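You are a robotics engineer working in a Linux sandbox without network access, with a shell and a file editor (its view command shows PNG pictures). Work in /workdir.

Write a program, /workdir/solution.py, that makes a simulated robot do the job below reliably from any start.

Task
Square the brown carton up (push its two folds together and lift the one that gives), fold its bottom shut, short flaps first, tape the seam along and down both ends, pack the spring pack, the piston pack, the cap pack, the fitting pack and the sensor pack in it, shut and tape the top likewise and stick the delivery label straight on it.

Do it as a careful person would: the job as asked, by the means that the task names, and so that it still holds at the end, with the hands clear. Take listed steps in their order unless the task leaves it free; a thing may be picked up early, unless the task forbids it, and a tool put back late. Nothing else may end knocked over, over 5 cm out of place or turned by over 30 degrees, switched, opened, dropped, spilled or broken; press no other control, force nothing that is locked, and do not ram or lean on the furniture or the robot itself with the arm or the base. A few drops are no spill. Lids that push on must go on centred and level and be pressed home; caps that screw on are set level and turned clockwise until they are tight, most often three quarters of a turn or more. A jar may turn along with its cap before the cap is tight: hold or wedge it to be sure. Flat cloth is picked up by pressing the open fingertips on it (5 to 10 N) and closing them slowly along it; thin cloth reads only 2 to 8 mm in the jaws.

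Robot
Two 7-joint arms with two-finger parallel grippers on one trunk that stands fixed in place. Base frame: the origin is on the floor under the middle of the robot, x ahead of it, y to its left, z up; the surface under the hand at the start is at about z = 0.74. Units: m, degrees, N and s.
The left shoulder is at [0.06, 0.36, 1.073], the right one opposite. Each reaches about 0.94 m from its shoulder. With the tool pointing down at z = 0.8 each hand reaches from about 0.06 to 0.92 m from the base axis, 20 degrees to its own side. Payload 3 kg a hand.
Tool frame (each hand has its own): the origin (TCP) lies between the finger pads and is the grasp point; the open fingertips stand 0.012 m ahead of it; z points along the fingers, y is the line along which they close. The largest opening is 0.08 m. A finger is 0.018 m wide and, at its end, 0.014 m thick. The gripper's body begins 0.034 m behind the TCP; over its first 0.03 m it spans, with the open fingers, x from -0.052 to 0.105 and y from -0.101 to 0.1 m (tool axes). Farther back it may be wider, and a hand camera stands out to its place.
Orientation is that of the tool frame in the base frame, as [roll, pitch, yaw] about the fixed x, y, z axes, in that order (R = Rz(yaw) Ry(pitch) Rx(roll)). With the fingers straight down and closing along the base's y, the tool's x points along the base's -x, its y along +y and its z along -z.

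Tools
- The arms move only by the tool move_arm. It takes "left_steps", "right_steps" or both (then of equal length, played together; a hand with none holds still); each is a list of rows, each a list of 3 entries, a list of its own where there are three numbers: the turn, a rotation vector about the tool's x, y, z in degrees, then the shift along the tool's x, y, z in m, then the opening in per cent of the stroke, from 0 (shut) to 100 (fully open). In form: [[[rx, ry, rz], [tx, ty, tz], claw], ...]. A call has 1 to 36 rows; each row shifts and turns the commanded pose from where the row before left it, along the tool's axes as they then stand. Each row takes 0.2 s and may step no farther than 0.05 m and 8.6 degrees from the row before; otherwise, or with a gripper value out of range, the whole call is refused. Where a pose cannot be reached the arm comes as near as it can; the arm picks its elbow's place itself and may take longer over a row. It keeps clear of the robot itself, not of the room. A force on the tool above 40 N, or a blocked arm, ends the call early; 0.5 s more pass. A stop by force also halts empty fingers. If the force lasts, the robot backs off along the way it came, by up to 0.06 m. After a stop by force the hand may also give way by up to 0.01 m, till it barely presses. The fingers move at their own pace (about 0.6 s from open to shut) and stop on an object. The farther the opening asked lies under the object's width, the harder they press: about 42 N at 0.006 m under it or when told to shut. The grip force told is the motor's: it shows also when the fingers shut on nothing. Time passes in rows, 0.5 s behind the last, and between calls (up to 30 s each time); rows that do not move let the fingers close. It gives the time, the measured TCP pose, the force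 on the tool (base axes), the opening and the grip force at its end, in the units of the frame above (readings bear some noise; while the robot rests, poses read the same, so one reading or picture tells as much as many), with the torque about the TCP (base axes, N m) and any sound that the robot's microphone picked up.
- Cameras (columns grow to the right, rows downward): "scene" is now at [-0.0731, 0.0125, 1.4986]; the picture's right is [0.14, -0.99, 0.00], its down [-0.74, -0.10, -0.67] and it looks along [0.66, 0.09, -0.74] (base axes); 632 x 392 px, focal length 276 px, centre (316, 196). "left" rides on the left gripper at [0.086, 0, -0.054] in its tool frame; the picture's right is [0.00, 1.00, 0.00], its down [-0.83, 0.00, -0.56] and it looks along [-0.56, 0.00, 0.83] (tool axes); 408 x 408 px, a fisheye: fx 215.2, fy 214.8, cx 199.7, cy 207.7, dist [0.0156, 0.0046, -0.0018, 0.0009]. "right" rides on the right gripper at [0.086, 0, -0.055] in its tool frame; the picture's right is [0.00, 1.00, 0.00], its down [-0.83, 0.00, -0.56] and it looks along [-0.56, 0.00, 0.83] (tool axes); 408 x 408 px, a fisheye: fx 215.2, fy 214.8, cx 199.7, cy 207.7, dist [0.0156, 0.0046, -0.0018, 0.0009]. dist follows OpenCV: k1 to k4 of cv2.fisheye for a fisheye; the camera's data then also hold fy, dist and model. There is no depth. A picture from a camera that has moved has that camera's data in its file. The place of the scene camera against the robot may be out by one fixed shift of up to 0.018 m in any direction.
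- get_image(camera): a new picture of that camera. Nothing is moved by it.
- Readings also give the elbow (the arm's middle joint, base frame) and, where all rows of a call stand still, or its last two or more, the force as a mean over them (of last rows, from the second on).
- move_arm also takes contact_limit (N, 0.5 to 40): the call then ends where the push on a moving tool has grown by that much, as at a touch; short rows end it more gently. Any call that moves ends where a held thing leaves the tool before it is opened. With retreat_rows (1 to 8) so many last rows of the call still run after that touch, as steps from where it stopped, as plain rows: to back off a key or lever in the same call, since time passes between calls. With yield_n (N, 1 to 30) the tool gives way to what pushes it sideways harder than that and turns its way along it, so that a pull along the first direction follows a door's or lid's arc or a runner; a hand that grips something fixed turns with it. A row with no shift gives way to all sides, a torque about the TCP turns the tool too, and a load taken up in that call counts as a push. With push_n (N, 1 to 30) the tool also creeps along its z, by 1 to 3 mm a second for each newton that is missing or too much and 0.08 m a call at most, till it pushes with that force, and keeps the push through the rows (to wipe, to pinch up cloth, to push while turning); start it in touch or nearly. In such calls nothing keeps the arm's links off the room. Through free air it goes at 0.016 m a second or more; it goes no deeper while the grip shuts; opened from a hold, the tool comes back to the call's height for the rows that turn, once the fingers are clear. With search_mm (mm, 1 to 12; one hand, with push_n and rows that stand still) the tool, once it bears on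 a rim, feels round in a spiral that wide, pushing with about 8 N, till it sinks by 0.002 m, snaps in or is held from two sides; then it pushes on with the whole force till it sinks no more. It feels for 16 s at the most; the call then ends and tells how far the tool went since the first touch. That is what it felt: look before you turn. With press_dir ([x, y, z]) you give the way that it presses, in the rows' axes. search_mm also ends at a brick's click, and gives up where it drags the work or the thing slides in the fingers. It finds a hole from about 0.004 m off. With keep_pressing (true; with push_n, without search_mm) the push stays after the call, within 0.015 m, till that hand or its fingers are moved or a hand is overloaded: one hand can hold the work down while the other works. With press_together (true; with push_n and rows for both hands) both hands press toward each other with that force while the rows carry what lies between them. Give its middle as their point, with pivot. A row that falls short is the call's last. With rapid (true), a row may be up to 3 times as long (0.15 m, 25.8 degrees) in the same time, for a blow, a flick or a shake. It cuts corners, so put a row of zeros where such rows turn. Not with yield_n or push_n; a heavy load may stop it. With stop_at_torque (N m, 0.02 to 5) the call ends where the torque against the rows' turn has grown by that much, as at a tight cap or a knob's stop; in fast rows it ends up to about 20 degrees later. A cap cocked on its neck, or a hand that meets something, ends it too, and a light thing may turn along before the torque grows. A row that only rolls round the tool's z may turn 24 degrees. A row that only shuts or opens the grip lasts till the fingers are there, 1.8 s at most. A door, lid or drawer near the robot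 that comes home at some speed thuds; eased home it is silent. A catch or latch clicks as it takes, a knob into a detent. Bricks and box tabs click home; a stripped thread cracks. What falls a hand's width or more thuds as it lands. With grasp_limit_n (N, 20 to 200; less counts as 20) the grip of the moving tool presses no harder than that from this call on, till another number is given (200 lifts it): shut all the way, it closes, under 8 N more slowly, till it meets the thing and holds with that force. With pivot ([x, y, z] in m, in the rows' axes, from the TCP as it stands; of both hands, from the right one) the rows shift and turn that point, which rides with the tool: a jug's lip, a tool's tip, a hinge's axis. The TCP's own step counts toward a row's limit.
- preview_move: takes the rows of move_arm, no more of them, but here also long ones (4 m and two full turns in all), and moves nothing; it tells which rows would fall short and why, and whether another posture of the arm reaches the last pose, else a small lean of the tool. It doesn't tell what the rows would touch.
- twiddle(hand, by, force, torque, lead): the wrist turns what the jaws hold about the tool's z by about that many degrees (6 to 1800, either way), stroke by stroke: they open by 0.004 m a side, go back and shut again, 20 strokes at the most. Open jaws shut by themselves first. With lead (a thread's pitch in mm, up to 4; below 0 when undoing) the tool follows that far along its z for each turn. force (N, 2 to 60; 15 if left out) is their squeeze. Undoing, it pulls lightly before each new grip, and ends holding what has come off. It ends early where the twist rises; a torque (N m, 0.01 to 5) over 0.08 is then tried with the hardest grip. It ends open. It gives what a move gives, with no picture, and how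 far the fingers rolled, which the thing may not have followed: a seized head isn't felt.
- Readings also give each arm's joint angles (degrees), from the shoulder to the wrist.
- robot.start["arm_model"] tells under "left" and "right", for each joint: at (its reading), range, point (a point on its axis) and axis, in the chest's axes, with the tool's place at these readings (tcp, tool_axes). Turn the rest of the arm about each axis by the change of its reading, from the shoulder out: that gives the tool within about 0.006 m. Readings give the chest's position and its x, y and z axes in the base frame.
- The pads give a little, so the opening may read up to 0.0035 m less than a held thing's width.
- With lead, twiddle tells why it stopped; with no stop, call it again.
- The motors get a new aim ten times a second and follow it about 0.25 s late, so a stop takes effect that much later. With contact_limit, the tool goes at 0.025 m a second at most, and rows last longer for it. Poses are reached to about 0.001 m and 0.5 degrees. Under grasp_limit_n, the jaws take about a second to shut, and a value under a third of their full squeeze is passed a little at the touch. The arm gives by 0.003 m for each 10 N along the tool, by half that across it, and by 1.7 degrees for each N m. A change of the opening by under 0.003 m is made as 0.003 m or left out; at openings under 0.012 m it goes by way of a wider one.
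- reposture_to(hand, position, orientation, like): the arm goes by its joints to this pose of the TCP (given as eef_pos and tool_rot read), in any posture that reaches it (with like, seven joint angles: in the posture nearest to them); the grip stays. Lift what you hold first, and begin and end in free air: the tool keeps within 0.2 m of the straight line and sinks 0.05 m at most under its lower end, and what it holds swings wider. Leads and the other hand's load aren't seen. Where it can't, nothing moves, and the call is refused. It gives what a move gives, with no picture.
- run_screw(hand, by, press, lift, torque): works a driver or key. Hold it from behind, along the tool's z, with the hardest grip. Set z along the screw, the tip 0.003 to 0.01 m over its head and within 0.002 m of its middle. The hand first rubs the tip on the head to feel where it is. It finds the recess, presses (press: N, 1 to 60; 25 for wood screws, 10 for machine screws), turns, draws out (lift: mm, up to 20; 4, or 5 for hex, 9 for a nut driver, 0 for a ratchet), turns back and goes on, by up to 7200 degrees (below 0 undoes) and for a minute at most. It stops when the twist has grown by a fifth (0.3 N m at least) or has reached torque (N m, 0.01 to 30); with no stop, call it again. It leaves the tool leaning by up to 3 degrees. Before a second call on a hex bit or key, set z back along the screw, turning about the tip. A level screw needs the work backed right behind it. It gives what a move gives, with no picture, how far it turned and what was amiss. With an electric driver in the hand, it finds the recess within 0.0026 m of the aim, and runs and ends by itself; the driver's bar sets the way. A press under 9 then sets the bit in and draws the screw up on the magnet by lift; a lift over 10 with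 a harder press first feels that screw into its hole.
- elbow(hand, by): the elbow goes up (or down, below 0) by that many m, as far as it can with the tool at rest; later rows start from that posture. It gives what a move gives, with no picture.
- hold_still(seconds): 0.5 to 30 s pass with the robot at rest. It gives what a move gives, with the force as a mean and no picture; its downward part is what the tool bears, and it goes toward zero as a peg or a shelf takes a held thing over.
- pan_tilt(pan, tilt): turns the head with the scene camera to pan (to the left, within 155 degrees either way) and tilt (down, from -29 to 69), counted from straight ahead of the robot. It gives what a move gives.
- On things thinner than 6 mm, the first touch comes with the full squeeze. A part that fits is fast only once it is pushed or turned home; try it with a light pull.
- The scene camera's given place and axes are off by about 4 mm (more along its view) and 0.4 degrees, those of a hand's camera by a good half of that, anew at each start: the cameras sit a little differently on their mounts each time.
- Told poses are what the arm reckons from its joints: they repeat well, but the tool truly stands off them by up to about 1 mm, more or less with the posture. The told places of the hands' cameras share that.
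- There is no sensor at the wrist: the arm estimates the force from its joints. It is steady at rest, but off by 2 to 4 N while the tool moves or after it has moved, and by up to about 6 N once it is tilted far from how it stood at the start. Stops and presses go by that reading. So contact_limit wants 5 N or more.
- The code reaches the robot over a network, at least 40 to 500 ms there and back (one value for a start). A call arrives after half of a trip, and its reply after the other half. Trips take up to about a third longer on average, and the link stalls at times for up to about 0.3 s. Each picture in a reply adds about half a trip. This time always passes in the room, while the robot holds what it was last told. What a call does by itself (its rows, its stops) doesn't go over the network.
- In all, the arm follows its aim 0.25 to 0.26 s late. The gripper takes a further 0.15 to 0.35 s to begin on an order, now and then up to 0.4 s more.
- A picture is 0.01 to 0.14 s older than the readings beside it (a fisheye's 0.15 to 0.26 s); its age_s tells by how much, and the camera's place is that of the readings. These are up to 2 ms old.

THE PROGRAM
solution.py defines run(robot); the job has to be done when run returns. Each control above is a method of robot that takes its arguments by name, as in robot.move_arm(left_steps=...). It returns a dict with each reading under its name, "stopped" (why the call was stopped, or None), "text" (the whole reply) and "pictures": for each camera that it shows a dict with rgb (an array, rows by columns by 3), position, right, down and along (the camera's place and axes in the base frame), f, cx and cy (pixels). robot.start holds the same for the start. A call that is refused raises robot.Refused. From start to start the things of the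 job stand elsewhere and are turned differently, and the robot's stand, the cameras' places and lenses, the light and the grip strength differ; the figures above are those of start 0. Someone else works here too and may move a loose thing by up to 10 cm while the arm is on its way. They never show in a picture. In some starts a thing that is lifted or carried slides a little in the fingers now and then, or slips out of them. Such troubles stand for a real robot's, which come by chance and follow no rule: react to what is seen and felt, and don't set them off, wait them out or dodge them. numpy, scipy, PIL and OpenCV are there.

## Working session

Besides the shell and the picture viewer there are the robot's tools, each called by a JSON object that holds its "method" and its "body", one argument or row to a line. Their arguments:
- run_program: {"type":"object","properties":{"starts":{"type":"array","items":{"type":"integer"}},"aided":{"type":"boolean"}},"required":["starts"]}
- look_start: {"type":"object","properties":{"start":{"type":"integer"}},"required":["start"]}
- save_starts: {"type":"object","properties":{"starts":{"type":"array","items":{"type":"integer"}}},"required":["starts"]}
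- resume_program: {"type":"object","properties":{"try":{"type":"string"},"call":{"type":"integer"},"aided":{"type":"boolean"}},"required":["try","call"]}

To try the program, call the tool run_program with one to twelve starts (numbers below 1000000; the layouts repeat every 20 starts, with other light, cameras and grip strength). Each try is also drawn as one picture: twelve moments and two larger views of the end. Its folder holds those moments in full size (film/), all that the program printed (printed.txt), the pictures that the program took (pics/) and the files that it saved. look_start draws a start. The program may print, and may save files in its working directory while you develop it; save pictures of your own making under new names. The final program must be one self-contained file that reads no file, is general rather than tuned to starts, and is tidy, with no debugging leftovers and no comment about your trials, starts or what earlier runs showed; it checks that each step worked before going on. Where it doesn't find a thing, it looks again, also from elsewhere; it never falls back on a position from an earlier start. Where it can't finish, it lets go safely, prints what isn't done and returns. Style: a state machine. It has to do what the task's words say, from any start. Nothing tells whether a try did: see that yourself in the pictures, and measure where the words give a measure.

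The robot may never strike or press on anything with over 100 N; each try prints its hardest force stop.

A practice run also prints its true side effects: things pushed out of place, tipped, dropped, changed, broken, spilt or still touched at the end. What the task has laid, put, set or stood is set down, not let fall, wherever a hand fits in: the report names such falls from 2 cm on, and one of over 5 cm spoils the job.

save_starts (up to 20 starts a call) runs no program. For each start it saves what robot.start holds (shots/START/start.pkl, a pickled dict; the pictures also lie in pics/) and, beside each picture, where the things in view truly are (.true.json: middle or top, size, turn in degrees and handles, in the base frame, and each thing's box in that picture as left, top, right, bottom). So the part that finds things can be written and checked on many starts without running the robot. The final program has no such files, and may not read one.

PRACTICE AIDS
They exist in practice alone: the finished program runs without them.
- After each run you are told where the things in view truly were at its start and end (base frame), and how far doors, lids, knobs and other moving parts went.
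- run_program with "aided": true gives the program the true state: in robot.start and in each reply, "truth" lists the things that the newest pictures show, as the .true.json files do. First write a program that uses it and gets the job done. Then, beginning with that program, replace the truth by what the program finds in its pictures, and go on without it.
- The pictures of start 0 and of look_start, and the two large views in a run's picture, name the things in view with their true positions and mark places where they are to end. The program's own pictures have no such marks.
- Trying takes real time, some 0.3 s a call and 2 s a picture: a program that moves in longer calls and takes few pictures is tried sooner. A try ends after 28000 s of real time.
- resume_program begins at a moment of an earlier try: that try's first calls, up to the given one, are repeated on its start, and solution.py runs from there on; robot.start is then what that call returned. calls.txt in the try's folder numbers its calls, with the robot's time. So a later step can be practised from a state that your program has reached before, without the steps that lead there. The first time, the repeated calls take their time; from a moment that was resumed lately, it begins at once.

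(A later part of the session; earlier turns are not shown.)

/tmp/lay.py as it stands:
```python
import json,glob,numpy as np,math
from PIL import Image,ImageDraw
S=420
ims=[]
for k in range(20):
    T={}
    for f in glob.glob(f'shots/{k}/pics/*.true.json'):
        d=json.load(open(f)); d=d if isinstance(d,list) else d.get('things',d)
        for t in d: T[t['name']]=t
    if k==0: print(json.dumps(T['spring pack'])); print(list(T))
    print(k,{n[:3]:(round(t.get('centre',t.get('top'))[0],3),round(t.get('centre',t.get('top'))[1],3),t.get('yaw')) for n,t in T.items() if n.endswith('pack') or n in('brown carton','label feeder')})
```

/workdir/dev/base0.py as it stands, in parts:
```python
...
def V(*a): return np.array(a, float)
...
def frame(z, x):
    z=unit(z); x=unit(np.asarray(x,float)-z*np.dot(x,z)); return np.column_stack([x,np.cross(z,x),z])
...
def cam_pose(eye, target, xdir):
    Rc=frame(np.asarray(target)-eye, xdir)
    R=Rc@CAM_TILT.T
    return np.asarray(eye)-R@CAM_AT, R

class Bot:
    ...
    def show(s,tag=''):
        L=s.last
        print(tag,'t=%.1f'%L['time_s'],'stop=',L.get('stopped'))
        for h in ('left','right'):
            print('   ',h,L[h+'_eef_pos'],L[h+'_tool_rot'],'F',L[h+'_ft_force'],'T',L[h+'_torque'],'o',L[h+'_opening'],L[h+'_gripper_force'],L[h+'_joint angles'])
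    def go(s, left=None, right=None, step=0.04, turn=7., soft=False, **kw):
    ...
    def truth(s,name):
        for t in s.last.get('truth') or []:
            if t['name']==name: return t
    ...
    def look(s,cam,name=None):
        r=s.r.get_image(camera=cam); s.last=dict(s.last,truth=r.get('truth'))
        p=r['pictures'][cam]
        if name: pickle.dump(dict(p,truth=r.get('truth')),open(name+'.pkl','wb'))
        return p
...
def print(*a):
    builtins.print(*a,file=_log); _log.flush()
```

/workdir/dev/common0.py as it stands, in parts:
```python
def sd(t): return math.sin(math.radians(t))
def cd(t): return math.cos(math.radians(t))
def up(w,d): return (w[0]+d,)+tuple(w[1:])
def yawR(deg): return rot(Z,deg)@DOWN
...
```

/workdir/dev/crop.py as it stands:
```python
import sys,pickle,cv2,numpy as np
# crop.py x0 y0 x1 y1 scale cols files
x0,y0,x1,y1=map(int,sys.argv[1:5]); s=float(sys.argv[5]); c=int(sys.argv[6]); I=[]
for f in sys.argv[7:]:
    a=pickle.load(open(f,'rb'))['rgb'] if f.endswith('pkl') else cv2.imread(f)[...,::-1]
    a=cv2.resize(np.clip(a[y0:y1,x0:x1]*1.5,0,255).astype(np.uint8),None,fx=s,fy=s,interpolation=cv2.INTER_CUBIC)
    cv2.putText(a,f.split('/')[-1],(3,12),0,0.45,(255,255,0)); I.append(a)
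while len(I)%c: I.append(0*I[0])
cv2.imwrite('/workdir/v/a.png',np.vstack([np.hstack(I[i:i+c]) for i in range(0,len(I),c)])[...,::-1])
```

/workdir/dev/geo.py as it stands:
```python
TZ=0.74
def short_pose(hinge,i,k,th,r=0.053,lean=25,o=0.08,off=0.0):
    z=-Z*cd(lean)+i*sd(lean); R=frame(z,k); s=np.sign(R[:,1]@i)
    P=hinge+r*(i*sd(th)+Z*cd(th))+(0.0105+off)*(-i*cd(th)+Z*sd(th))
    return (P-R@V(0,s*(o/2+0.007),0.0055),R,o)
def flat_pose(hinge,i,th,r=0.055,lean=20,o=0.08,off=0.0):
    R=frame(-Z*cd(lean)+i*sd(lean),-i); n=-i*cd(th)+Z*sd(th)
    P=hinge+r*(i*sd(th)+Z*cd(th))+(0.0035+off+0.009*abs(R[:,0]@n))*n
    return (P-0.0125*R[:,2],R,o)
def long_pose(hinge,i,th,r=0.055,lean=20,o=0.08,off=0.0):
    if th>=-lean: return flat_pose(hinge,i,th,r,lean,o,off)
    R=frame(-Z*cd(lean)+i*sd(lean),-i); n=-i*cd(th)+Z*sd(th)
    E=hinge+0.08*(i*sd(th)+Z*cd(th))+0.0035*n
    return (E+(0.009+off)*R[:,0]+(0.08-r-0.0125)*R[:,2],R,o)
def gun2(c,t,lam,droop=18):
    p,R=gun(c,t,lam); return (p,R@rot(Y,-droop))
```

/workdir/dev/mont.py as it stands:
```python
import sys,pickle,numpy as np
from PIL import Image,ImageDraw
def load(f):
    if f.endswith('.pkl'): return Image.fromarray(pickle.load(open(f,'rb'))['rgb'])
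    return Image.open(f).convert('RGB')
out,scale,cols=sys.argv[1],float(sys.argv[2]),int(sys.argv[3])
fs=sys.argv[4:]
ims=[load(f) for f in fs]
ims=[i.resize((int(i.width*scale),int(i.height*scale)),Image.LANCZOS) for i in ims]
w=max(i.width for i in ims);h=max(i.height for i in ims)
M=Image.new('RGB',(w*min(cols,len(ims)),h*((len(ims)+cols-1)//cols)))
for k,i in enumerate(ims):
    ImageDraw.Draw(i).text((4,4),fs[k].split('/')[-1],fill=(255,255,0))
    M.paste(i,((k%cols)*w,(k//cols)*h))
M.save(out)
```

```bash
cd /workdir; cat runs/050_start0/log.txt | cut -c1-600; python3 /tmp/lay.py | cut -c1-420; python3 dev/mont.py v/a.png 2 1 runs/050_start0/sstop.pkl
```

```text
OFF right 0.1987 0.1 time_s: 2.8 | left_eef_pos: [0.5232, 0.2654, 1.0587] | left_tool_rot: [180.0, 0.0, 180.0] | left_ft_force: [0.2, -0.6, 0.2] | left_torque: [0.08, -0.16, 0.01] | left_opening: 0.08 | left_gripper_force: 0.0 | left_joint angles: [5.5, -12.0, 5.8, 133.9, 1.4, 58.0, 10.4] | left_elbow: [0.0739, 0.35, 1.3993] | right_eef_pos: [0.8056, -0.1894, 1.1091] | right_tool_rot: [179.9, 0.0, -180.0] | right_ft_force: [0.0, 0.1, 1.2] | 
   TEXT left_elbow: [0.0739, 0.35, 1.3993] | right_eef_pos: [0.8056, -0.1894, 1.1091] | right_tool_rot: [179.9, 0.0, -180.0] | right_ft_force: [0.0, 0.1, 1.2] | right_torque: [0.17, -0.05, -0.02] | right_opening: 0.08 | right_gripper_force: 0.0 | right_joint angles: [12.3, 55.8, 2.0, 26.5, -1.6, 97.7, 13.2] | right_elbow: [0.3598, -0.2921, 1.182] | right hand out of reach, approached as far as the arm can: row 8 (row 8: the arm is stretched; short by 0.039 m and 0.0 degrees) | right joints allow a turn about the tool's z of: [110.0, -220.0] | chest position: [-0.0, 0.0002, 1.0731] | chest axes
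['stopped', 'text', 'time_s', 'left_eef_pos', 'left_tool_rot', 'left_ft_force', 'left_torque', 'left_opening', 'left_gripper_force', 'left_joint angles', 'left_elbow', 'right_eef_pos', 'right_tool_rot', 'right_ft_force', 'right_torque', 'right_opening', 'right_gripper_force', 'right_joint angles', 'right_elbow', 'right hand out of reach, approached as far as the arm can', "right joints allow a turn about the tool's z of", 'chest position', 'chest axes', 'head pan, tilt', 'truth', 'pictures']
   TEXT left_elbow: [0.0739, 0.35, 1.3993] | right_eef_pos: [0.5501, -0.2991, 1.0495] | right_tool_rot: [179.9, 0.2, -180.0] | right_ft_force: [0.1, 1.2, 0.1] | right_torque: [0.12, 0.15, -0.09] | right_opening: 0.08 | right_gripper_force: 0.2 | right_joint angles: [2.5, -7.9, 4.4, 131.0, 0.8, 56.7, 6.4] | right_elbow: [0.098, -0.352, 1.397] | right joints allow a turn about the tool's z of: [110.0, -210.0] | chest position: [0.0002, 0.0003, 1.0731] | chest axes: [[1.0, -0.0001, -0.0003], [0.0001, 1.0, -0.0001], [0.0003, 0.0001, 1.0]] | head pan, tilt: [7.8, 47.9]
['stopped', 'text', 'time_s', 'left_eef_pos', 'left_tool_rot', 'left_ft_force', 'left_torque', 'left_opening', 'left_gripper_force', 'left_joint angles', 'left_elbow', 'right_eef_pos', 'right_tool_rot', 'right_ft_force', 'right_torque', 'right_opening', 'right_gripper_force', 'right_joint angles', 'right_elbow', "right joints allow a turn about the tool's z of", 'chest position', 'chest axes', 'head pan, tilt', 'truth', 'pictures']
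STOP t=10.0 stop= stopped in row 16 (left hand): the force on the tool passed its limit at 40 N (the readings are from after the stop); the commanded pose is now the measured one
    left [0.5579, 0.2148, 0.8089] [179.7, 0.1, 91.8] F [-0.8, -0.8, 2.3] T [-0.02, -0.1, 0.16] o 0.0697 0.0 [9.2, 22.9, 6.3, 133.3, -6.1, 23.8, -67.6]
    right [0.5503, -0.2994, 1.0506] [180.0, 0.0, 180.0] F [-0.6, 0.2, 1.1] T [0.12, -0.01, -0.1] o 0.08 0.0 [2.5, -7.8, 4.4, 130.7, 0.7, 57.0, 6.5]
STOP t=10.0 stopped in row 16 (left hand): the force on the tool passed  FL [-0.8, -0.8, 2.3] FR [-0.6, 0.2, 1.1] C=[0.575, -0.09, 0.742] yaw -90 tilt 0 left_wall=2
Traceback (most recent call last):
  File "solution.py", line 116, in run
    try: main(robot)
         ~~~~^^^^^^^
  File "solution.py", line 156, in main
    b.go(left=[(p+0.1*Z,R,0.07),(p+0.02*Z,R),(p,R)]); b.grip('left',0,grasp_limit_n=25)
    ~~~~^^^^^^^^^^^^^^^^^^^^^^^^^^^^^^^^^^^^^^^^^^^^
  File "solution.py", line 63, in go
    s.show('STOP'); s.angles('STOP'); s.look('scene','sstop'); raise RuntimeError(s.last['stopped'])
                                                               ^^^^^^^^^^^^^^^^^^^^^^^^^^^^^^^^^^^^^
RuntimeError: stopped in row 16 (left hand): the force on the tool passed its limit at 40 N (the readings are from after the stop); the commanded pose is now the measured one

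real 15.69224500656128
{"name": "spring pack", "centre": [0.46, 0.203, 0.756], "size": [0.06, 0.045, 0.032], "yaw": -167.0, "tilt": 0, "foot_top_z": [0.74, 0.772], "box": [137, 72, 181, 117]}
['brown carton', 'spring pack', 'brown carton inside', 'piston pack', 'cap pack', 'fitting pack', 'sensor pack', 'delivery label', 'brown carton back wall', 'brown carton back bottom flap', 'brown carton front bottom flap', 'label feeder', 'brown carton back top flap', 'brown carton left bottom flap', 'brown carton left wall', 'brown carton front top flap']
0 {'bro': (0.575, -0.09, -90.0), 'spr': (0.46, 0.203, -167.0), 'pis': (0.478, 0.272, -2.0), 'cap': (0.558, 0.215, -88.0), 'fit': (0.587, 0.091, -95.0), 'sen': (0.688, 0.087, -177.0), 'lab': (0.691, 0.215, -90.0)}
1 {'bro': (0.725, -0.19, -90.0), 'spr': (0.617, 0.024, -76.0), 'pis': (0.62, 0.175, 30.0), 'cap': (0.726, 0.119, 89.0), 'fit': (0.705, 0.005, -95.0), 'sen': (0.84, -0.021, -89.0), 'lab': (0.841, 0.115, -90.0)}
2 {'bro': (0.615, -0.161, -86.0), 'spr': (0.501, -0.001, -85.0), 'pis': (0.496, 0.17, 104.0), 'cap': (0.633, 0.18, -95.0), 'fit': (0.62, 0.019, 17.0), 'sen': (0.813, 0.016, -169.0), 'lab': (0.755, 0.196, -90.0)}
3 {'bro': (0.725, -0.14, -90.0), 'spr': (0.632, 0.024, -13.0), 'pis': (0.573, 0.126, 92.0), 'cap': (0.701, 0.253, 88.0), 'fit': (0.616, 0.244, -95.0), 'sen': (0.863, 0.054, 173.0)}
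4 {'bro': (0.626, -0.078, -83.0), 'spr': (0.544, 0.136, -92.0), 'pis': (0.558, 0.247, -7.0), 'cap': (0.678, 0.334, -5.0), 'fit': (0.667, 0.191, 125.0), 'sen': (0.8, 0.081, -12.0)}
5 {'bro': (0.488, -0.217, -75.0), 'spr': (0.439, -0.04, 156.0), 'pis': (0.486, 0.193, 164.0), 'cap': (0.749, -0.131, -96.0), 'fit': (0.537, 0.084, 114.0), 'sen': (0.696, -0.014, 164.0), 'lab': (0.7, 0.145, -98.0)}
6 {'bro': (0.675, -0.24, -90.0), 'spr': (0.702, -0.047, -79.0), 'pis': (0.57, 0.065, -93.0), 'cap': (0.658, 0.065, -88.0), 'fit': (0.833, -0.071, -179.0), 'sen': (0.558, 0.151, -112.0), 'lab': (0.791, 0.065, -90.0)}
7 {'bro': (0.519, -0.173, -81.0), 'spr': (0.492, 0.226, 97.0), 'pis': (0.405, 0.262, 132.0), 'cap': (0.534, 0.122, -80.0), 'fit': (0.506, 0.011, 79.0), 'sen': (0.62, 0.006, -10.0), 'lab': (0.677, 0.156, -121.0)}
8 {'bro': (0.774, -0.212, -89.0), 'spr': (0.567, 0.096, -109.0), 'pis': (0.612, 0.22, 73.0), 'cap': (0.66, 0.062, 75.0), 'fit': (0.658, -0.043, -154.0), 'sen': (0.579, -0.147, 139.0), 'lab': (0.795, 0.063, -74.0)}
9 {'spr': (0.546, 0.051, -63.0), 'pis': (0.572, 0.272, -100.0), 'cap': (0.656, 0.199, -68.0), 'fit': (0.551, 0.148, 10.0), 'sen': (0.72, 0.018, 82.0)}
10 {'bro': (0.571, -0.123, -66.0), 'spr': (0.753, 0.127, 128.0), 'pis': (0.471, 0.111, 127.0), 'cap': (0.582, 0.149, -96.0), 'fit': (0.451, 0.245, 39.0), 'sen': (0.648, 0.093, -84.0)}
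11 {'bro': (0.645, -0.217, -78.0), 'spr': (0.521, -0.013, 171.0), 'pis': (0.497, 0.163, 98.0), 'cap': (0.623, 0.024, -65.0), 'fit': (0.819, -0.119, -100.0), 'sen': (0.644, 0.116, 93.0)}
12 {'bro': (0.525, -0.09, -90.0), 'spr': (0.416, 0.124, 85.0), 'pis': (0.615, 0.084, 110.0), 'cap': (0.471, 0.22, 173.0), 'fit': (0.533, 0.123, 111.0), 'sen': (0.446, 0.303, -83.0), 'lab': (0.641, 0.215, -90.0)}
13 {'bro': (0.536, -0.172, -85.0), 'spr': (0.488, 0.286, 34.0), 'pis': (0.543, 0.091, 63.0), 'cap': (0.629, 0.245, 54.0), 'fit': (0.634, 0.141, 30.0), 'sen': (0.735, 0.003, -82.0), 'lab': (0.775, 0.155, -95.0)}
14 {'bro': (0.581, -0.228, -94.0), 'spr': (0.476, -0.021, 32.0), 'pis': (0.487, 0.242, -56.0), 'cap': (0.542, 0.122, -102.0), 'fit': (0.46, 0.095, 150.0), 'sen': (0.643, -0.012, 119.0), 'lab': (0.696, 0.127, -66.0)}
15 {'bro': (0.675, -0.14, -90.0), 'spr': (0.569, 0.028, 44.0), 'pis': (0.541, 0.226, -91.0), 'cap': (0.664, 0.148, 85.0), 'fit': (0.655, 0.055, -95.0), 'sen': (0.786, 0.032, -8.0), 'lab': (0.791, 0.165, -90.0)}
16 {'bro': (0.623, -0.199, -82.0), 'spr': (0.589, 0.025, 2.0), 'pis': (0.708, 0.142, 37.0), 'cap': (0.619, 0.263, -165.0), 'fit': (0.836, -0.116, -116.0), 'sen': (0.724, 0.033, -91.0), 'lab': (0.845, 0.119, -78.0)}
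17 {'spr': (0.553, 0.115, -146.0), 'pis': (0.514, 0.322, 40.0), 'cap': (0.627, 0.252, -104.0), 'fit': (0.663, 0.067, 106.0), 'sen': (0.781, 0.076, 60.0), 'lab': (0.762, 0.201, -73.0)}
18 {'bro': (0.684, -0.089, -99.0), 'spr': (0.545, 0.115, -105.0), 'pis': (0.555, 0.336, -84.0), 'cap': (0.63, 0.227, 75.0), 'fit': (0.66, 0.124, 7.0), 'sen': (0.751, 0.076, 2.0)}
19 {'bro': (0.55, -0.222, -81.0), 'spr': (0.582, -0.014, -178.0), 'pis': (0.514, 0.187, -136.0), 'cap': (0.613, 0.202, -116.0), 'fit': (0.585, 0.058, -94.0), 'sen': (0.715, -0.003, -65.0), 'lab': (0.787, 0.12, -102.0)}
```

View /workdir/v/a.png

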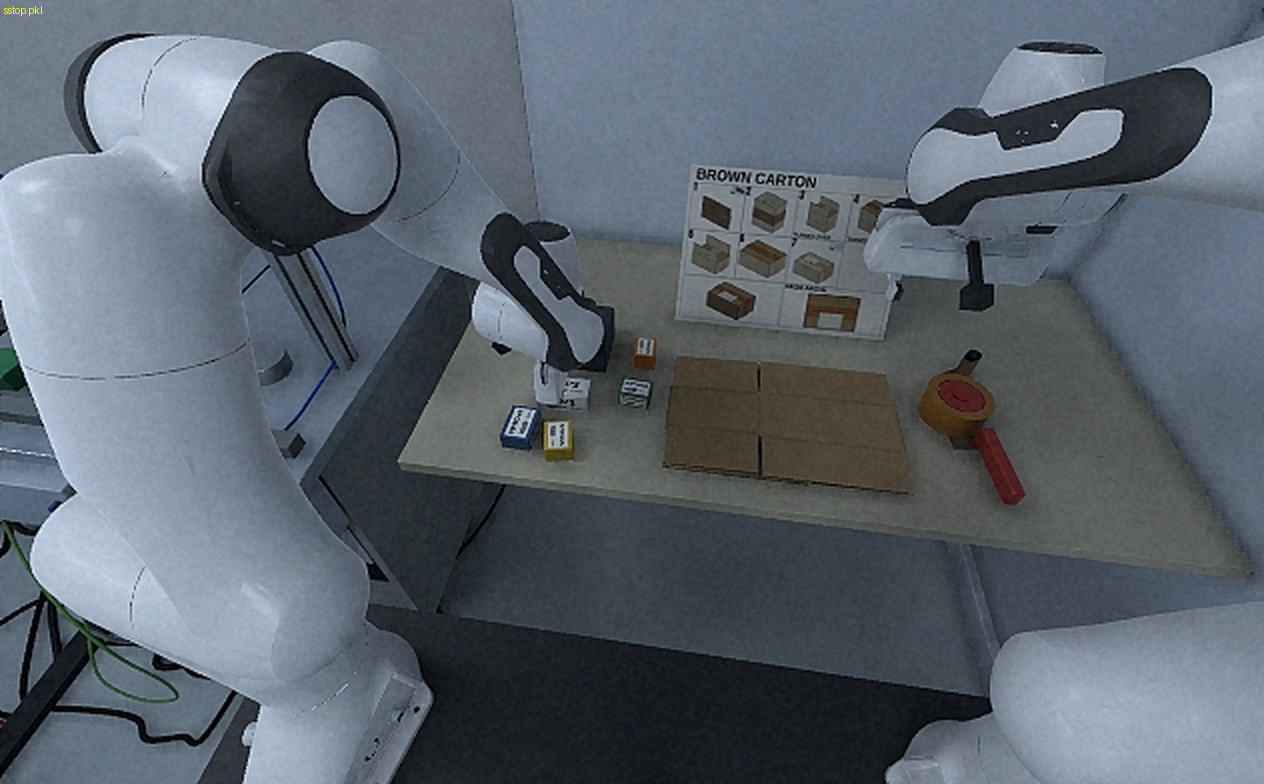

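View /workdir/start0/pics/000_scene.png

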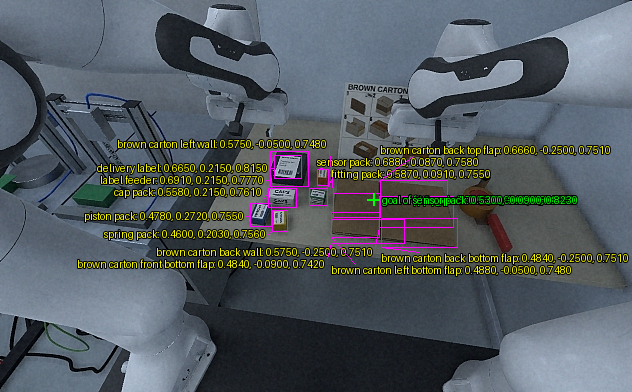

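```bash
cd /workdir; ls runs/04[5-9]*/; python3 dev/mont.py v/a.png 2 2 runs/045_start13/s6.pkl runs/045_start13/s7.pkl || true; python3 - <<'E'
import json,glob
for k in (0,17,13):
  for f in glob.glob(f'shots/{k}/pics/*.true.json'):
    d=json.load(open(f)); d=d if isinstance(d,list) else d.get('things',d)
    for t in d:
        if 'label' in t['name']: print(k,t)
E
```

```text
runs/045_start13/:
calls.txt
film
film.png
log.txt
pics
printed.txt
s0.pkl
s1.pkl
solution.py
sstop.pkl

runs/046_start13/:
calls.txt
film
film.png
log.txt
pics
printed.txt
solution.py
sstop.pkl

runs/047_start13/:
calls.txt
film
film.png
log.txt
pics
printed.txt
solution.py
sstop.pkl

runs/048_start13/:
calls.txt
film
film.png
log.txt
pics
printed.txt
solution.py

runs/049_start13/:
calls.txt
film
film.png
log.txt
pics
printed.txt
s5.pkl
s6.pkl
s7.pkl
s8.pkl
solution.py
0 {'name': 'delivery label', 'centre': [0.665, 0.215, 0.815], 'size': [0.076, 0.114, 0.0], 'yaw': -90.0, 'tilt': 0, 'foot_top_z': [0.814, 0.816], 'box': [274, 155, 301, 178]}
0 {'name': 'label feeder', 'centre': [0.691, 0.215, 0.777], 'size': [0.12, 0.118, 0.075], 'yaw': -90.0, 'tilt': 0, 'foot_top_z': [0.74, 0.815], 'box': [270, 151, 308, 186]}
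0 {'name': 'delivery label', 'centre': [0.665, 0.215, 0.815], 'size': [0.076, 0.114, 0.0], 'yaw': -90.0, 'tilt': 0, 'foot_top_z': [0.814, 0.816], 'box': [360, 193, 401, 237]}
0 {'name': 'label feeder', 'centre': [0.691, 0.215, 0.777], 'size': [0.12, 0.118, 0.075], 'yaw': -90.0, 'tilt': 0, 'foot_top_z': [0.74, 0.815], 'box': [334, 189, 399, 247]}
0 {'name': 'delivery label', 'centre': [0.665, 0.215, 0.815], 'size': [0.076, 0.114, 0.0], 'yaw': -90.0, 'tilt': 0, 'foot_top_z': [0.814, 0.816], 'box': [146, 191, 193, 243]}
0 {'name': 'label feeder', 'centre': [0.691, 0.215, 0.777], 'size': [0.12, 0.118, 0.075], 'yaw': -90.0, 'tilt': 0, 'foot_top_z': [0.74, 0.815], 'box': [137, 187, 206, 253]}
17 {'name': 'delivery label', 'centre': [0.737, 0.193, 0.815], 'size': [0.076, 0.114, 0.0], 'yaw': -73.0, 'tilt': 0, 'foot_top_z': [0.814, 0.816], 'box': [276, 161, 296, 180]}
17 {'name': 'label feeder', 'centre': [0.762, 0.201, 0.777], 'size': [0.12, 0.118, 0.075], 'yaw': -73.0, 'tilt': 0, 'foot_top_z': [0.74, 0.815], 'box': [271, 158, 300, 188]}
17 {'name': 'delivery label', 'centre': [0.737, 0.193, 0.815], 'size': [0.076, 0.114, 0.0], 'yaw': -73.0, 'tilt': 0, 'foot_top_z': [0.814, 0.816], 'box': [330, 218, 363, 261]}
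17 {'name': 'label feeder', 'centre': [0.762, 0.201, 0.777], 'size': [0.12, 0.118, 0.075], 'yaw': -73.0, 'tilt': 0, 'foot_top_z': [0.74, 0.815], 'box': [310, 210, 367, 270]}
17 {'name': 'delivery label', 'centre': [0.737, 0.193, 0.815], 'size': [0.076, 0.114, 0.0], 'yaw': -73.0, 'tilt': 0, 'foot_top_z': [0.814, 0.816], 'box': [165, 227, 216, 271]}
17 {'name': 'label feeder', 'centre': [0.762, 0.201, 0.777], 'size': [0.12, 0.118, 0.075], 'yaw': -73.0, 'tilt': 0, 'foot_top_z': [0.74, 0.815], 'box': [162, 215, 229, 278]}
13 {'name': 'delivery label', 'centre': [0.75, 0.157, 0.815], 'size': [0.076, 0.114, 0.0], 'yaw': -95.0, 'tilt': 0, 'foot_top_z': [0.814, 0.816], 'box': [289, 150, 312, 169]}
13 {'name': 'label feeder', 'centre': [0.775, 0.155, 0.777], 'size': [0.12, 0.118, 0.075], 'yaw': -95.0, 'tilt': 0, 'foot_top_z': [0.74, 0.815], 'box': [286, 147, 318, 178]}
13 {'name': 'delivery label', 'centre': [0.75, 0.157, 0.815], 'size': [0.076, 0.114, 0.0], 'yaw': -95.0, 'tilt': 0, 'foot_top_z': [0.814, 0.816], 'box': [328, 242, 373, 279]}
13 {'name': 'label feeder', 'centre': [0.775, 0.155, 0.777], 'size': [0.12, 0.118, 0.075], 'yaw': -95.0, 'tilt': 0, 'foot_top_z': [0.74, 0.815], 'box': [305, 230, 373, 288]}
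13 {'name': 'delivery label', 'centre': [0.75, 0.157, 0.815], 'size': [0.076, 0.114, 0.0], 'yaw': -95.0, 'tilt': 0, 'foot_top_z': [0.814, 0.816], 'box': [129, 230, 175, 277]}
13 {'name': 'label feeder', 'centre': [0.775, 0.155, 0.777], 'size': [0.12, 0.118, 0.075], 'yaw': -95.0, 'tilt': 0, 'foot_top_z': [0.74, 0.815], 'box': [120, 217, 190, 285]}Traceback (most recent call last):
  File "/workdir/dev/mont.py", line 8, in <module>
    ims=[load(f) for f in fs]
         ~~~~^^^
  File "/workdir/dev/mont.py", line 4, in load
    if f.endswith('.pkl'): return Image.fromarray(pickle.load(open(f,'rb'))['rgb'])
                                                              ~~~~^^^^^^^^
FileNotFoundError: [Errno 2] No such file or directory: 'runs/045_start13/s6.pkl'
```

View /workdir/v/a.png

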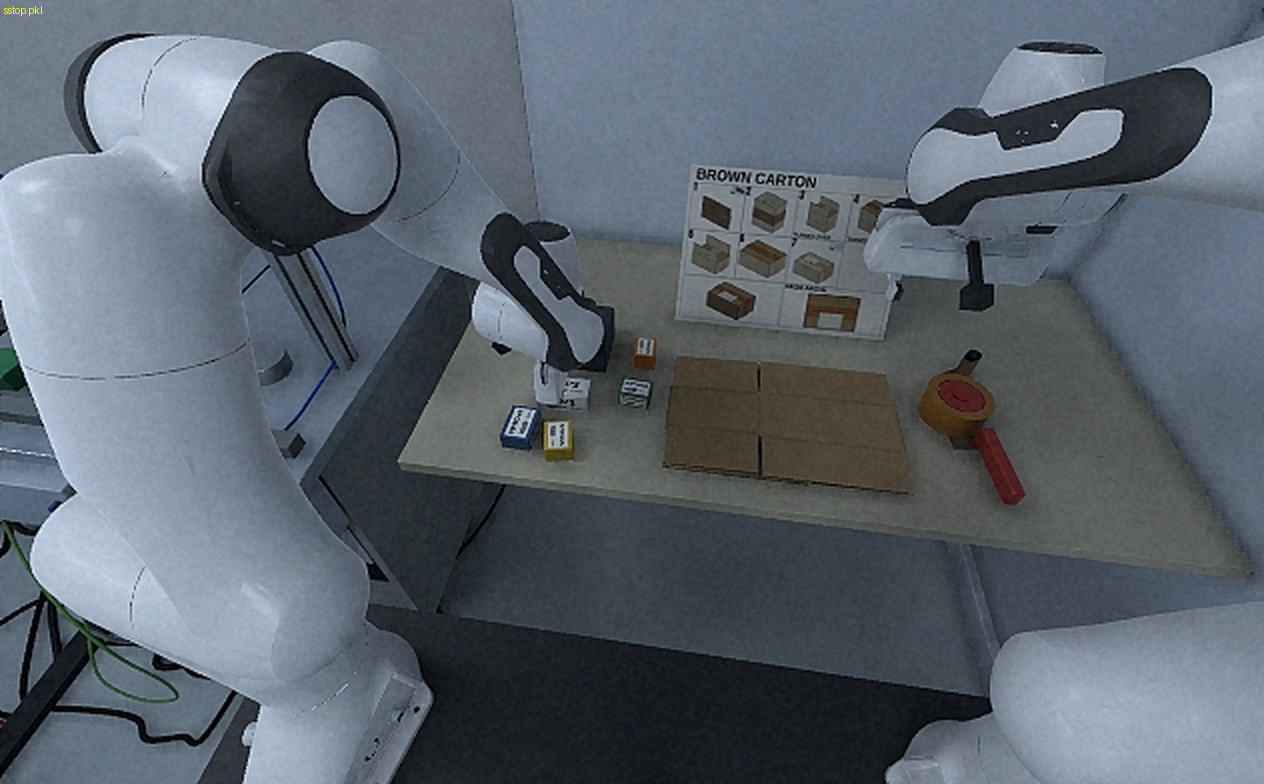

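```bash
cd /workdir; python3 dev/crop.py 100 100 330 330 4 2 runs/049_start13/s6.pkl runs/049_start13/s7.pkl
```

```text
(no output)
```

View /workdir/v/a.png

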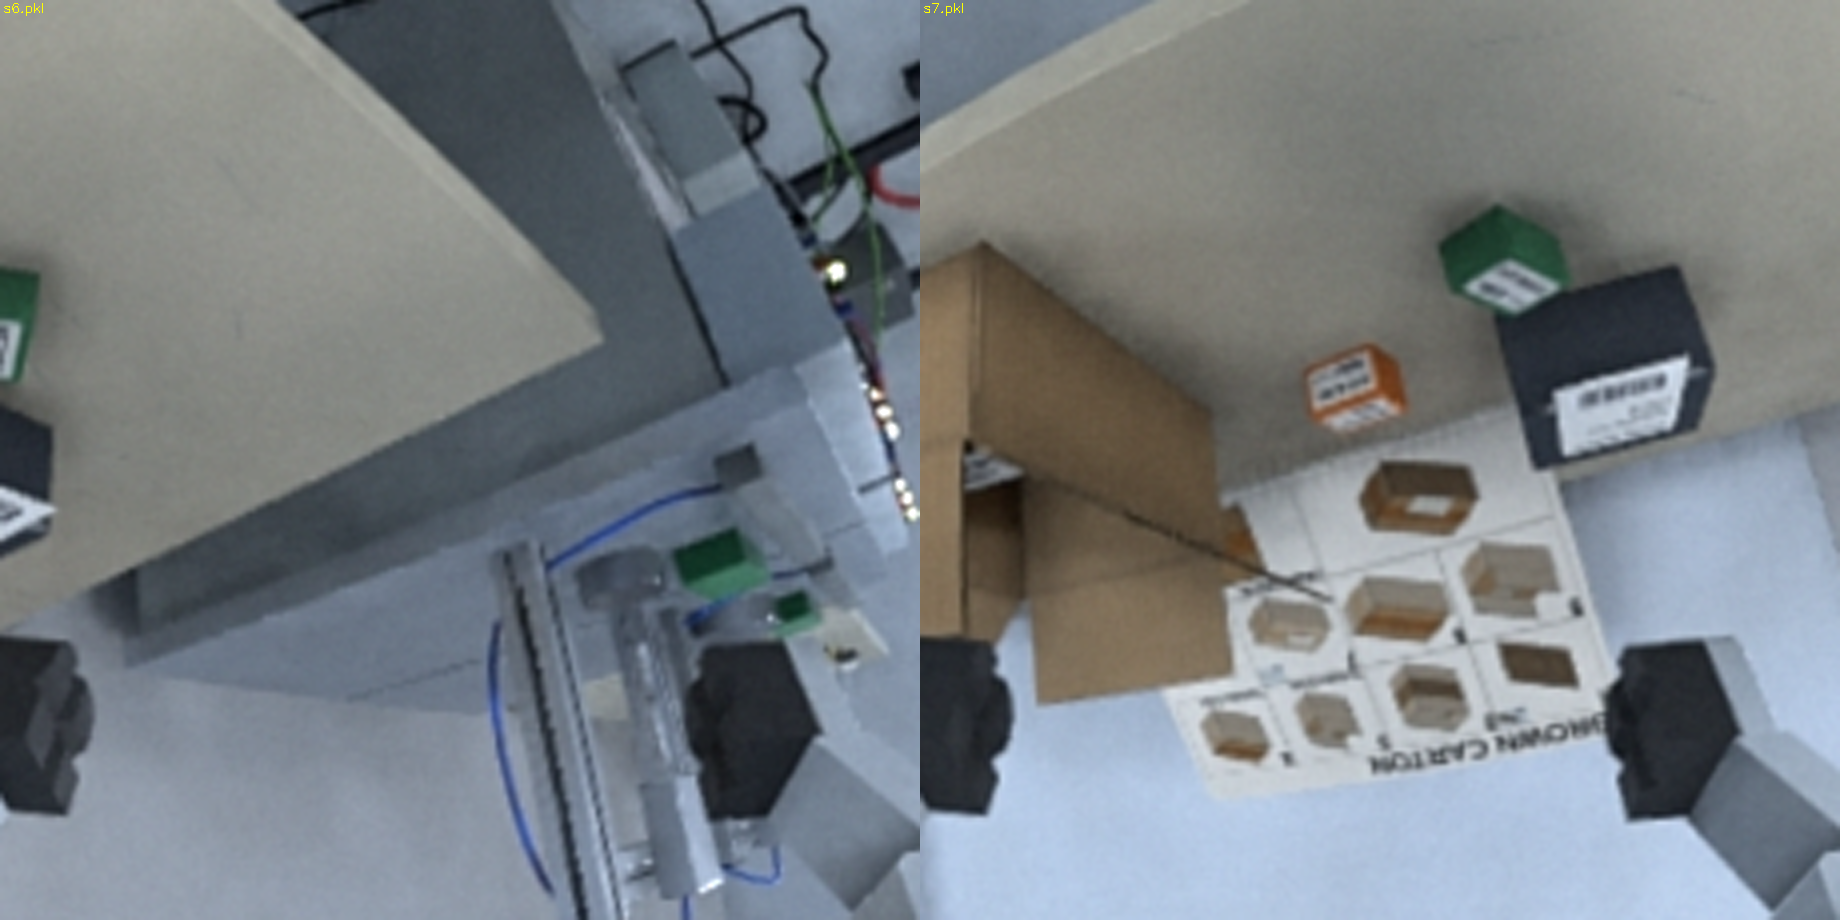

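```bash
cd /workdir; cat > dev/ex21.py <<'E'
def lab(b,tag): t=b.truth('delivery label'); print(tag,'t=%.1f'%b.last['time_s'],b.last['stopped'],b.last['left_eef_pos'],b.last['left_ft_force'],b.last['left_opening'],t and (t['centre'],t['yaw'],t['tilt'],t['foot_top_z']))
def main(robot):
    b=Bot(robot)
    f=V(cd(-12),sd(-12),0); l=np.cross(Z,f); E=V(0.787,0.12,0.815)-0.059*f; al=50
    R=frame(f*cd(al)-Z*sd(al),l); n=f*sd(al)+Z*cd(al)
    def low(dx,dz,o): return (E+dx*f+dz*Z+o/2*n-0.0125*R[:,2],R,o)
    def see(name):
        b.look('left',name+'l'); b.look('right',name+'r')
    b.go(left=[up(low(-0.04,-0.01,0.04),-0.04*R[:,2]+0.08*Z),low(-0.04,-0.01,0.04)],right=[(V(0.6,-0.2,1.0),yawR(60)),cam_pose(E-0.17*l+0.07*Z,E+0.0*X,-l-Z)]); see('s0'); lab(b,'before'); b.show()
    b.go(left=low(-0.006,-0.012,0.04),step=0.01); lab(b,'under')
    b.go(left=low(-0.006,0.001,0.04),step=0.005); see('s1'); lab(b,'lifted')
    b.go(left=[low(-0.006,0.001,o) for o in (0.03,0.02,0.01,0.0,0.0,0.0,0.0,0.0)],grasp_limit_n=20); see('s2'); lab(b,'shut')
    for i,(dx,dz) in enumerate(((-0.012,0.012),(-0.03,0.035),(-0.06,0.07),(-0.1,0.11))):
        b.go(left=low(dx,dz,0),step=0.008); see('s%d'%(3+i)); lab(b,'pull')
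E
cat dev/base0.py dev/common0.py dev/geo.py dev/ex21.py > solution.py
```

```text
(no output)
```

{"method": "run_program", "body": {
  "starts": [19],
  "aided": true
}}

```text
start 19: the program ran to its end; ended at 33 s after 22 calls; force stops 0; side effects: sp label is still touched; picture: runs/051_start19/film.png
truly, at the start (base frame, m): brown carton middle [0.55, -0.222, 0.742], turned -81.0 degrees; spring pack middle [0.582, -0.014, 0.756], turned -178.0 degrees; brown carton inside top [0.506, -0.229, 0.823], turned -81.0 degrees; piston pack middle [0.514, 0.187, 0.755], turned -136.0 degrees; cap pack middle [0.613, 0.202, 0.761], turned -116.0 degrees; fitting pack middle [0.585, 0.058, 0.755], turned -94.0 degrees; sensor pack middle [0.715, -0.003, 0.758], turned -65.0 degrees; delivery label middle [0.762, 0.126, 0.815], turned -102.0 degrees; brown carton left bottom flap middle [0.457, -0.196, 0.748], turned to 0.0 degrees (shut 90.0, open 0.0); brown carton front bottom flap middle [0.459, -0.236, 0.742], turned to 0.0 degrees (shut 90.0, open 0.0); brown carton left wall middle [0.544, -0.183, 0.748], turned to 2.0 degrees (shut 90.0, open 0.0); label feeder middle [0.787, 0.12, 0.777], turned -102.0 degrees; brown carton back bottom flap middle [0.484, -0.394, 0.751], turned to 0.0 degrees (shut 90.0, open 0.0); brown carton back wall middle [0.574, -0.38, 0.751], turned to 178.0 degrees (shut 90.0, open 0.0); brown carton left top flap middle [0.63, -0.169, 0.748], turned to 0.0 degrees (shut 90.0, open 0.0); brown carton front top flap middle [0.64, -0.208, 0.742], turned to 0.0 degrees (shut 90.0, open 0.0)
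truly, at the end (base frame, m): brown carton middle [0.55, -0.222, 0.742], turned -81.0 degrees; spring pack middle [0.582, -0.014, 0.756], turned -178.0 degrees; brown carton inside top [0.506, -0.229, 0.823], turned -81.0 degrees; piston pack middle [0.514, 0.187, 0.755], turned -136.0 degrees; cap pack middle [0.613, 0.202, 0.761], turned -116.0 degrees; fitting pack middle [0.585, 0.058, 0.755], turned -94.0 degrees; sensor pack middle [0.715, -0.003, 0.758], turned -65.0 degrees; delivery label middle [0.651, 0.148, 0.89], turned -102.0 degrees; label feeder middle [0.787, 0.12, 0.777], turned -102.0 degrees; brown carton left top flap middle [0.63, -0.169, 0.748], turned to 0.0 degrees (shut 90.0, open 0.0); brown carton front top flap middle [0.64, -0.208, 0.742], turned to 0.0 degrees (shut 90.0, open 0.0); brown carton left wall middle [0.544, -0.183, 0.748], turned to 2.0 degrees (shut 90.0, open 0.0); brown carton left bottom flap middle [0.457, -0.196, 0.748], turned to 0.0 degrees (shut 90.0, open 0.0); brown carton front bottom flap middle [0.459, -0.236, 0.742], turned to 0.0 degrees (shut 90.0, open 0.0); carton leaflet middle [0.995, -0.274, 0.873], turned -92.0 degrees
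truly, parts that move: brown carton left bottom flap turns from 90 (shut) to 0 (open) degrees: 0 at the start, 0 to 0 on the way, 0 at the end; brown carton front bottom flap turns from 90 (shut) to 0 (open) degrees: 0 at the start, 0 to 0 on the way, 0 at the end; brown carton left wall turns from 90 (shut) to 0 (open) degrees: 2 at the start, 2 to 2 on the way, 2 at the end; brown carton back bottom flap turns from 90 (shut) to 0 (open) degrees: 0 at the start, 0 to 0 on the way, 0 at the end; brown carton back wall turns from 90 (shut) to 0 (open) degrees: 178 at the start, 178 to 178 on the way, 178 at the end; brown carton left top flap turns from 90 (shut) to 0 (open) degrees: 0 at the start, 0 to 0 on the way, 0 at the end; brown carton front top flap turns from 90 (shut) to 0 (open) degrees: 0 at the start, 0 to 0 on the way, 0 at the end
```

```bash
cd /workdir; d=$(./last); cut -c1-400 $d/log.txt; python3 dev/crop.py 90 90 320 320 2 4 $d/s?r.pkl $d/s2l.pkl
```

```text
before t=6.4 None [0.6977, 0.1383, 0.8271] [0.4, 3.1, 2.7] 0.0401 ([0.762, 0.126, 0.815], -102.0, 0, [0.814, 0.816])
 t=6.4 stop= None
    left [0.6977, 0.1383, 0.8271] [140.2, 0.1, 78.1] F [0.4, 3.1, 2.7] T [-0.08, -0.01, -0.09] o 0.0401 0.0 [11.7, 40.1, 1.4, 100.9, -121.2, 1.4, 31.4]
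    right [0.7148, 0.0655, 0.8887] [-180.0, 33.3, -102.0] F [-0.5, 0.2, -1.8] T [-0.36, -0.08, -0.13] o 0.0799 0.0 [12.0, 47.9, 23.6, 86.3, 18.7, 28.5, -67.9]
under t=10.6 None [0.7306, 0.1315, 0.8253] [0.8, 2.8, 2.3] 0.0401 ([0.762, 0.126, 0.816], -102.0, 0, [0.815, 0.818])
lifted t=12.2 None [0.7298, 0.1319, 0.8384] [0.4, 1.6, 1.9] 0.0401 ([0.763, 0.125, 0.823], -102.0, 0, [0.815, 0.832])
shut t=16.3 None [0.7168, 0.135, 0.8309] [-0.3, 4.1, 9.7] 0.0077 ([0.765, 0.125, 0.826], -102.0, 0, [0.815, 0.838])
pull t=20.1 None [0.7116, 0.1357, 0.8402] [3.7, 1.4, 7.4] 0.0002 ([0.745, 0.128, 0.843], -102.0, 49, [0.815, 0.872])
pull t=23.5 None [0.692, 0.1406, 0.8591] [0.7, 2.3, 2.2] 0.0002 ([0.737, 0.13, 0.839], -102.0, 23, [0.815, 0.862])
pull t=27.2 None [0.6622, 0.1461, 0.8939] [1.0, 2.5, 1.4] 0.0002 ([0.698, 0.138, 0.856], -102.0, 49, [0.815, 0.897])
pull t=31.5 None [0.6239, 0.1545, 0.9341] [1.4, 2.7, 2.1] 0.0002 ([0.651, 0.148, 0.89], -102.0, 59, [0.842, 0.937])
real 56.93502974510193
```

View /workdir/v/a.png

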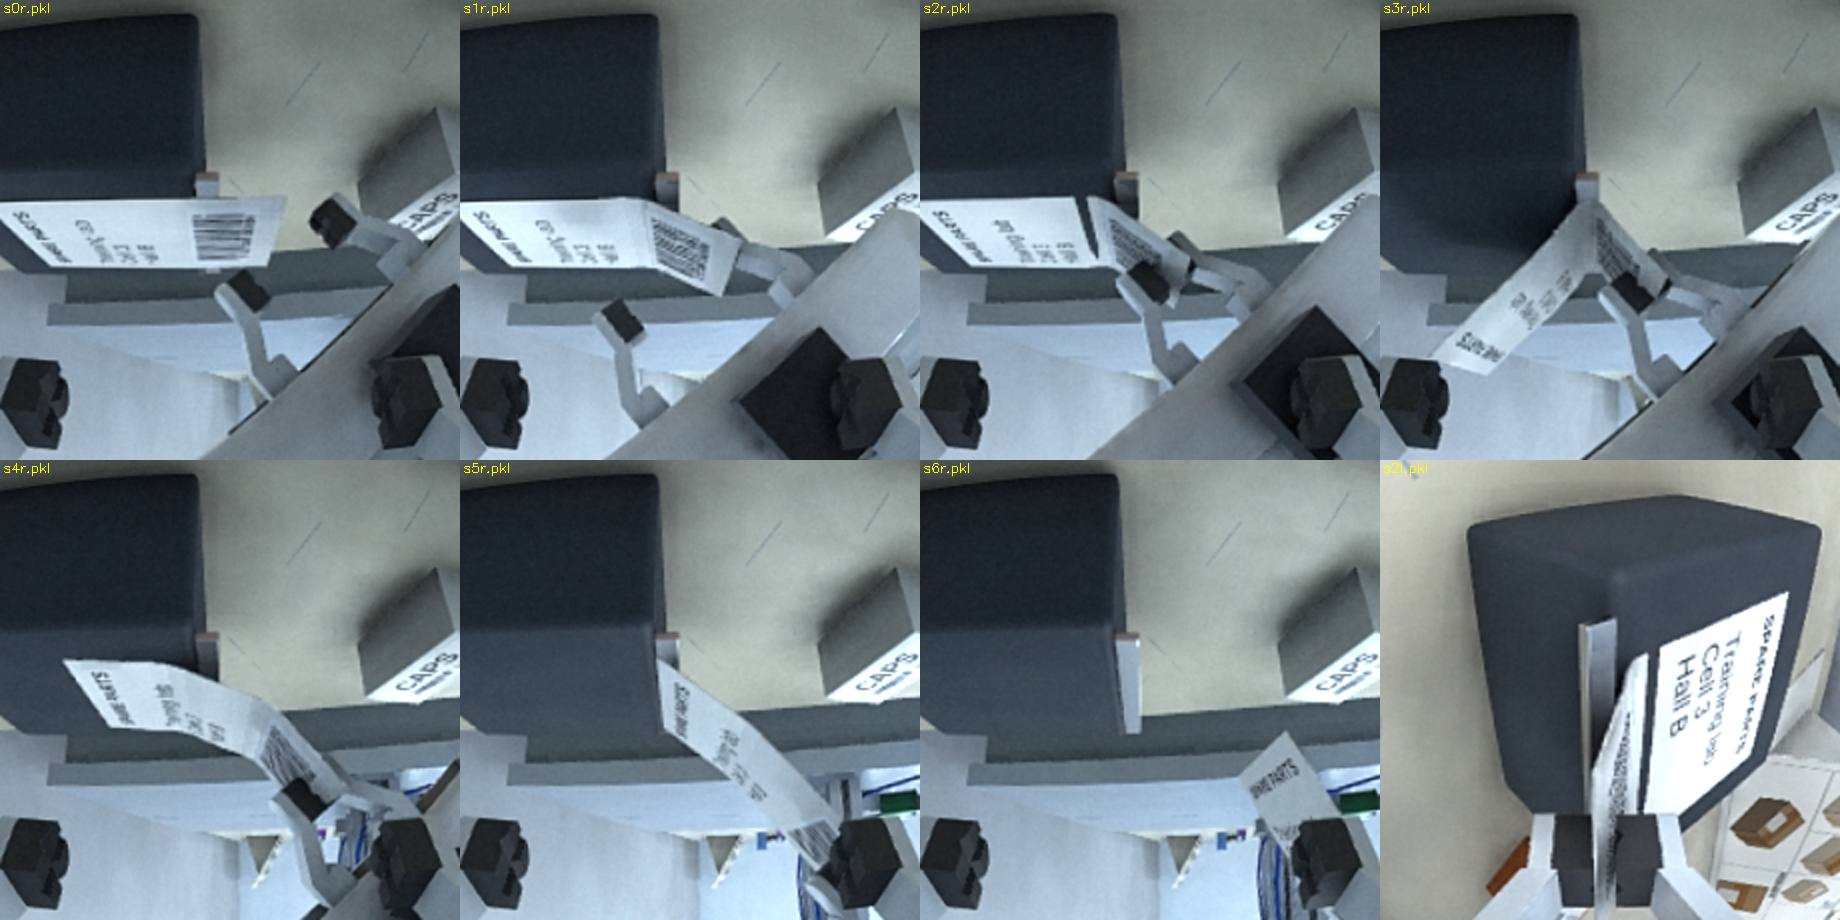

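```bash
cd /workdir
ls shots/0/pics; python3 dev/mont.py v/a.png 0.8 6 shots/{1,5,8,10,12,14,16,17,18}/pics/*{left,right}.png; grep -l goal shots/0/pics/*.json; cat shots/5/pics/*left.json
```

```text
000_left.json
000_left.png
000_left.true.json
000_right.json
000_right.png
000_right.true.json
000_scene.json
000_scene.png
000_scene.true.json
{"position": [0.4471, 0.0966, 1.0361], "right": [-0.0004, 1.0, 0.0002], "down": [0.8265, 0.0002, 0.563], "along": [0.563, 0.0003, -0.8265], "f": 215.2, "cx": 199.7, "cy": 207.7, "fy": 214.8, "dist": [0.0156, 0.0046, -0.0018, 0.0009], "model": "fisheye", "age_s": 0.172}
```

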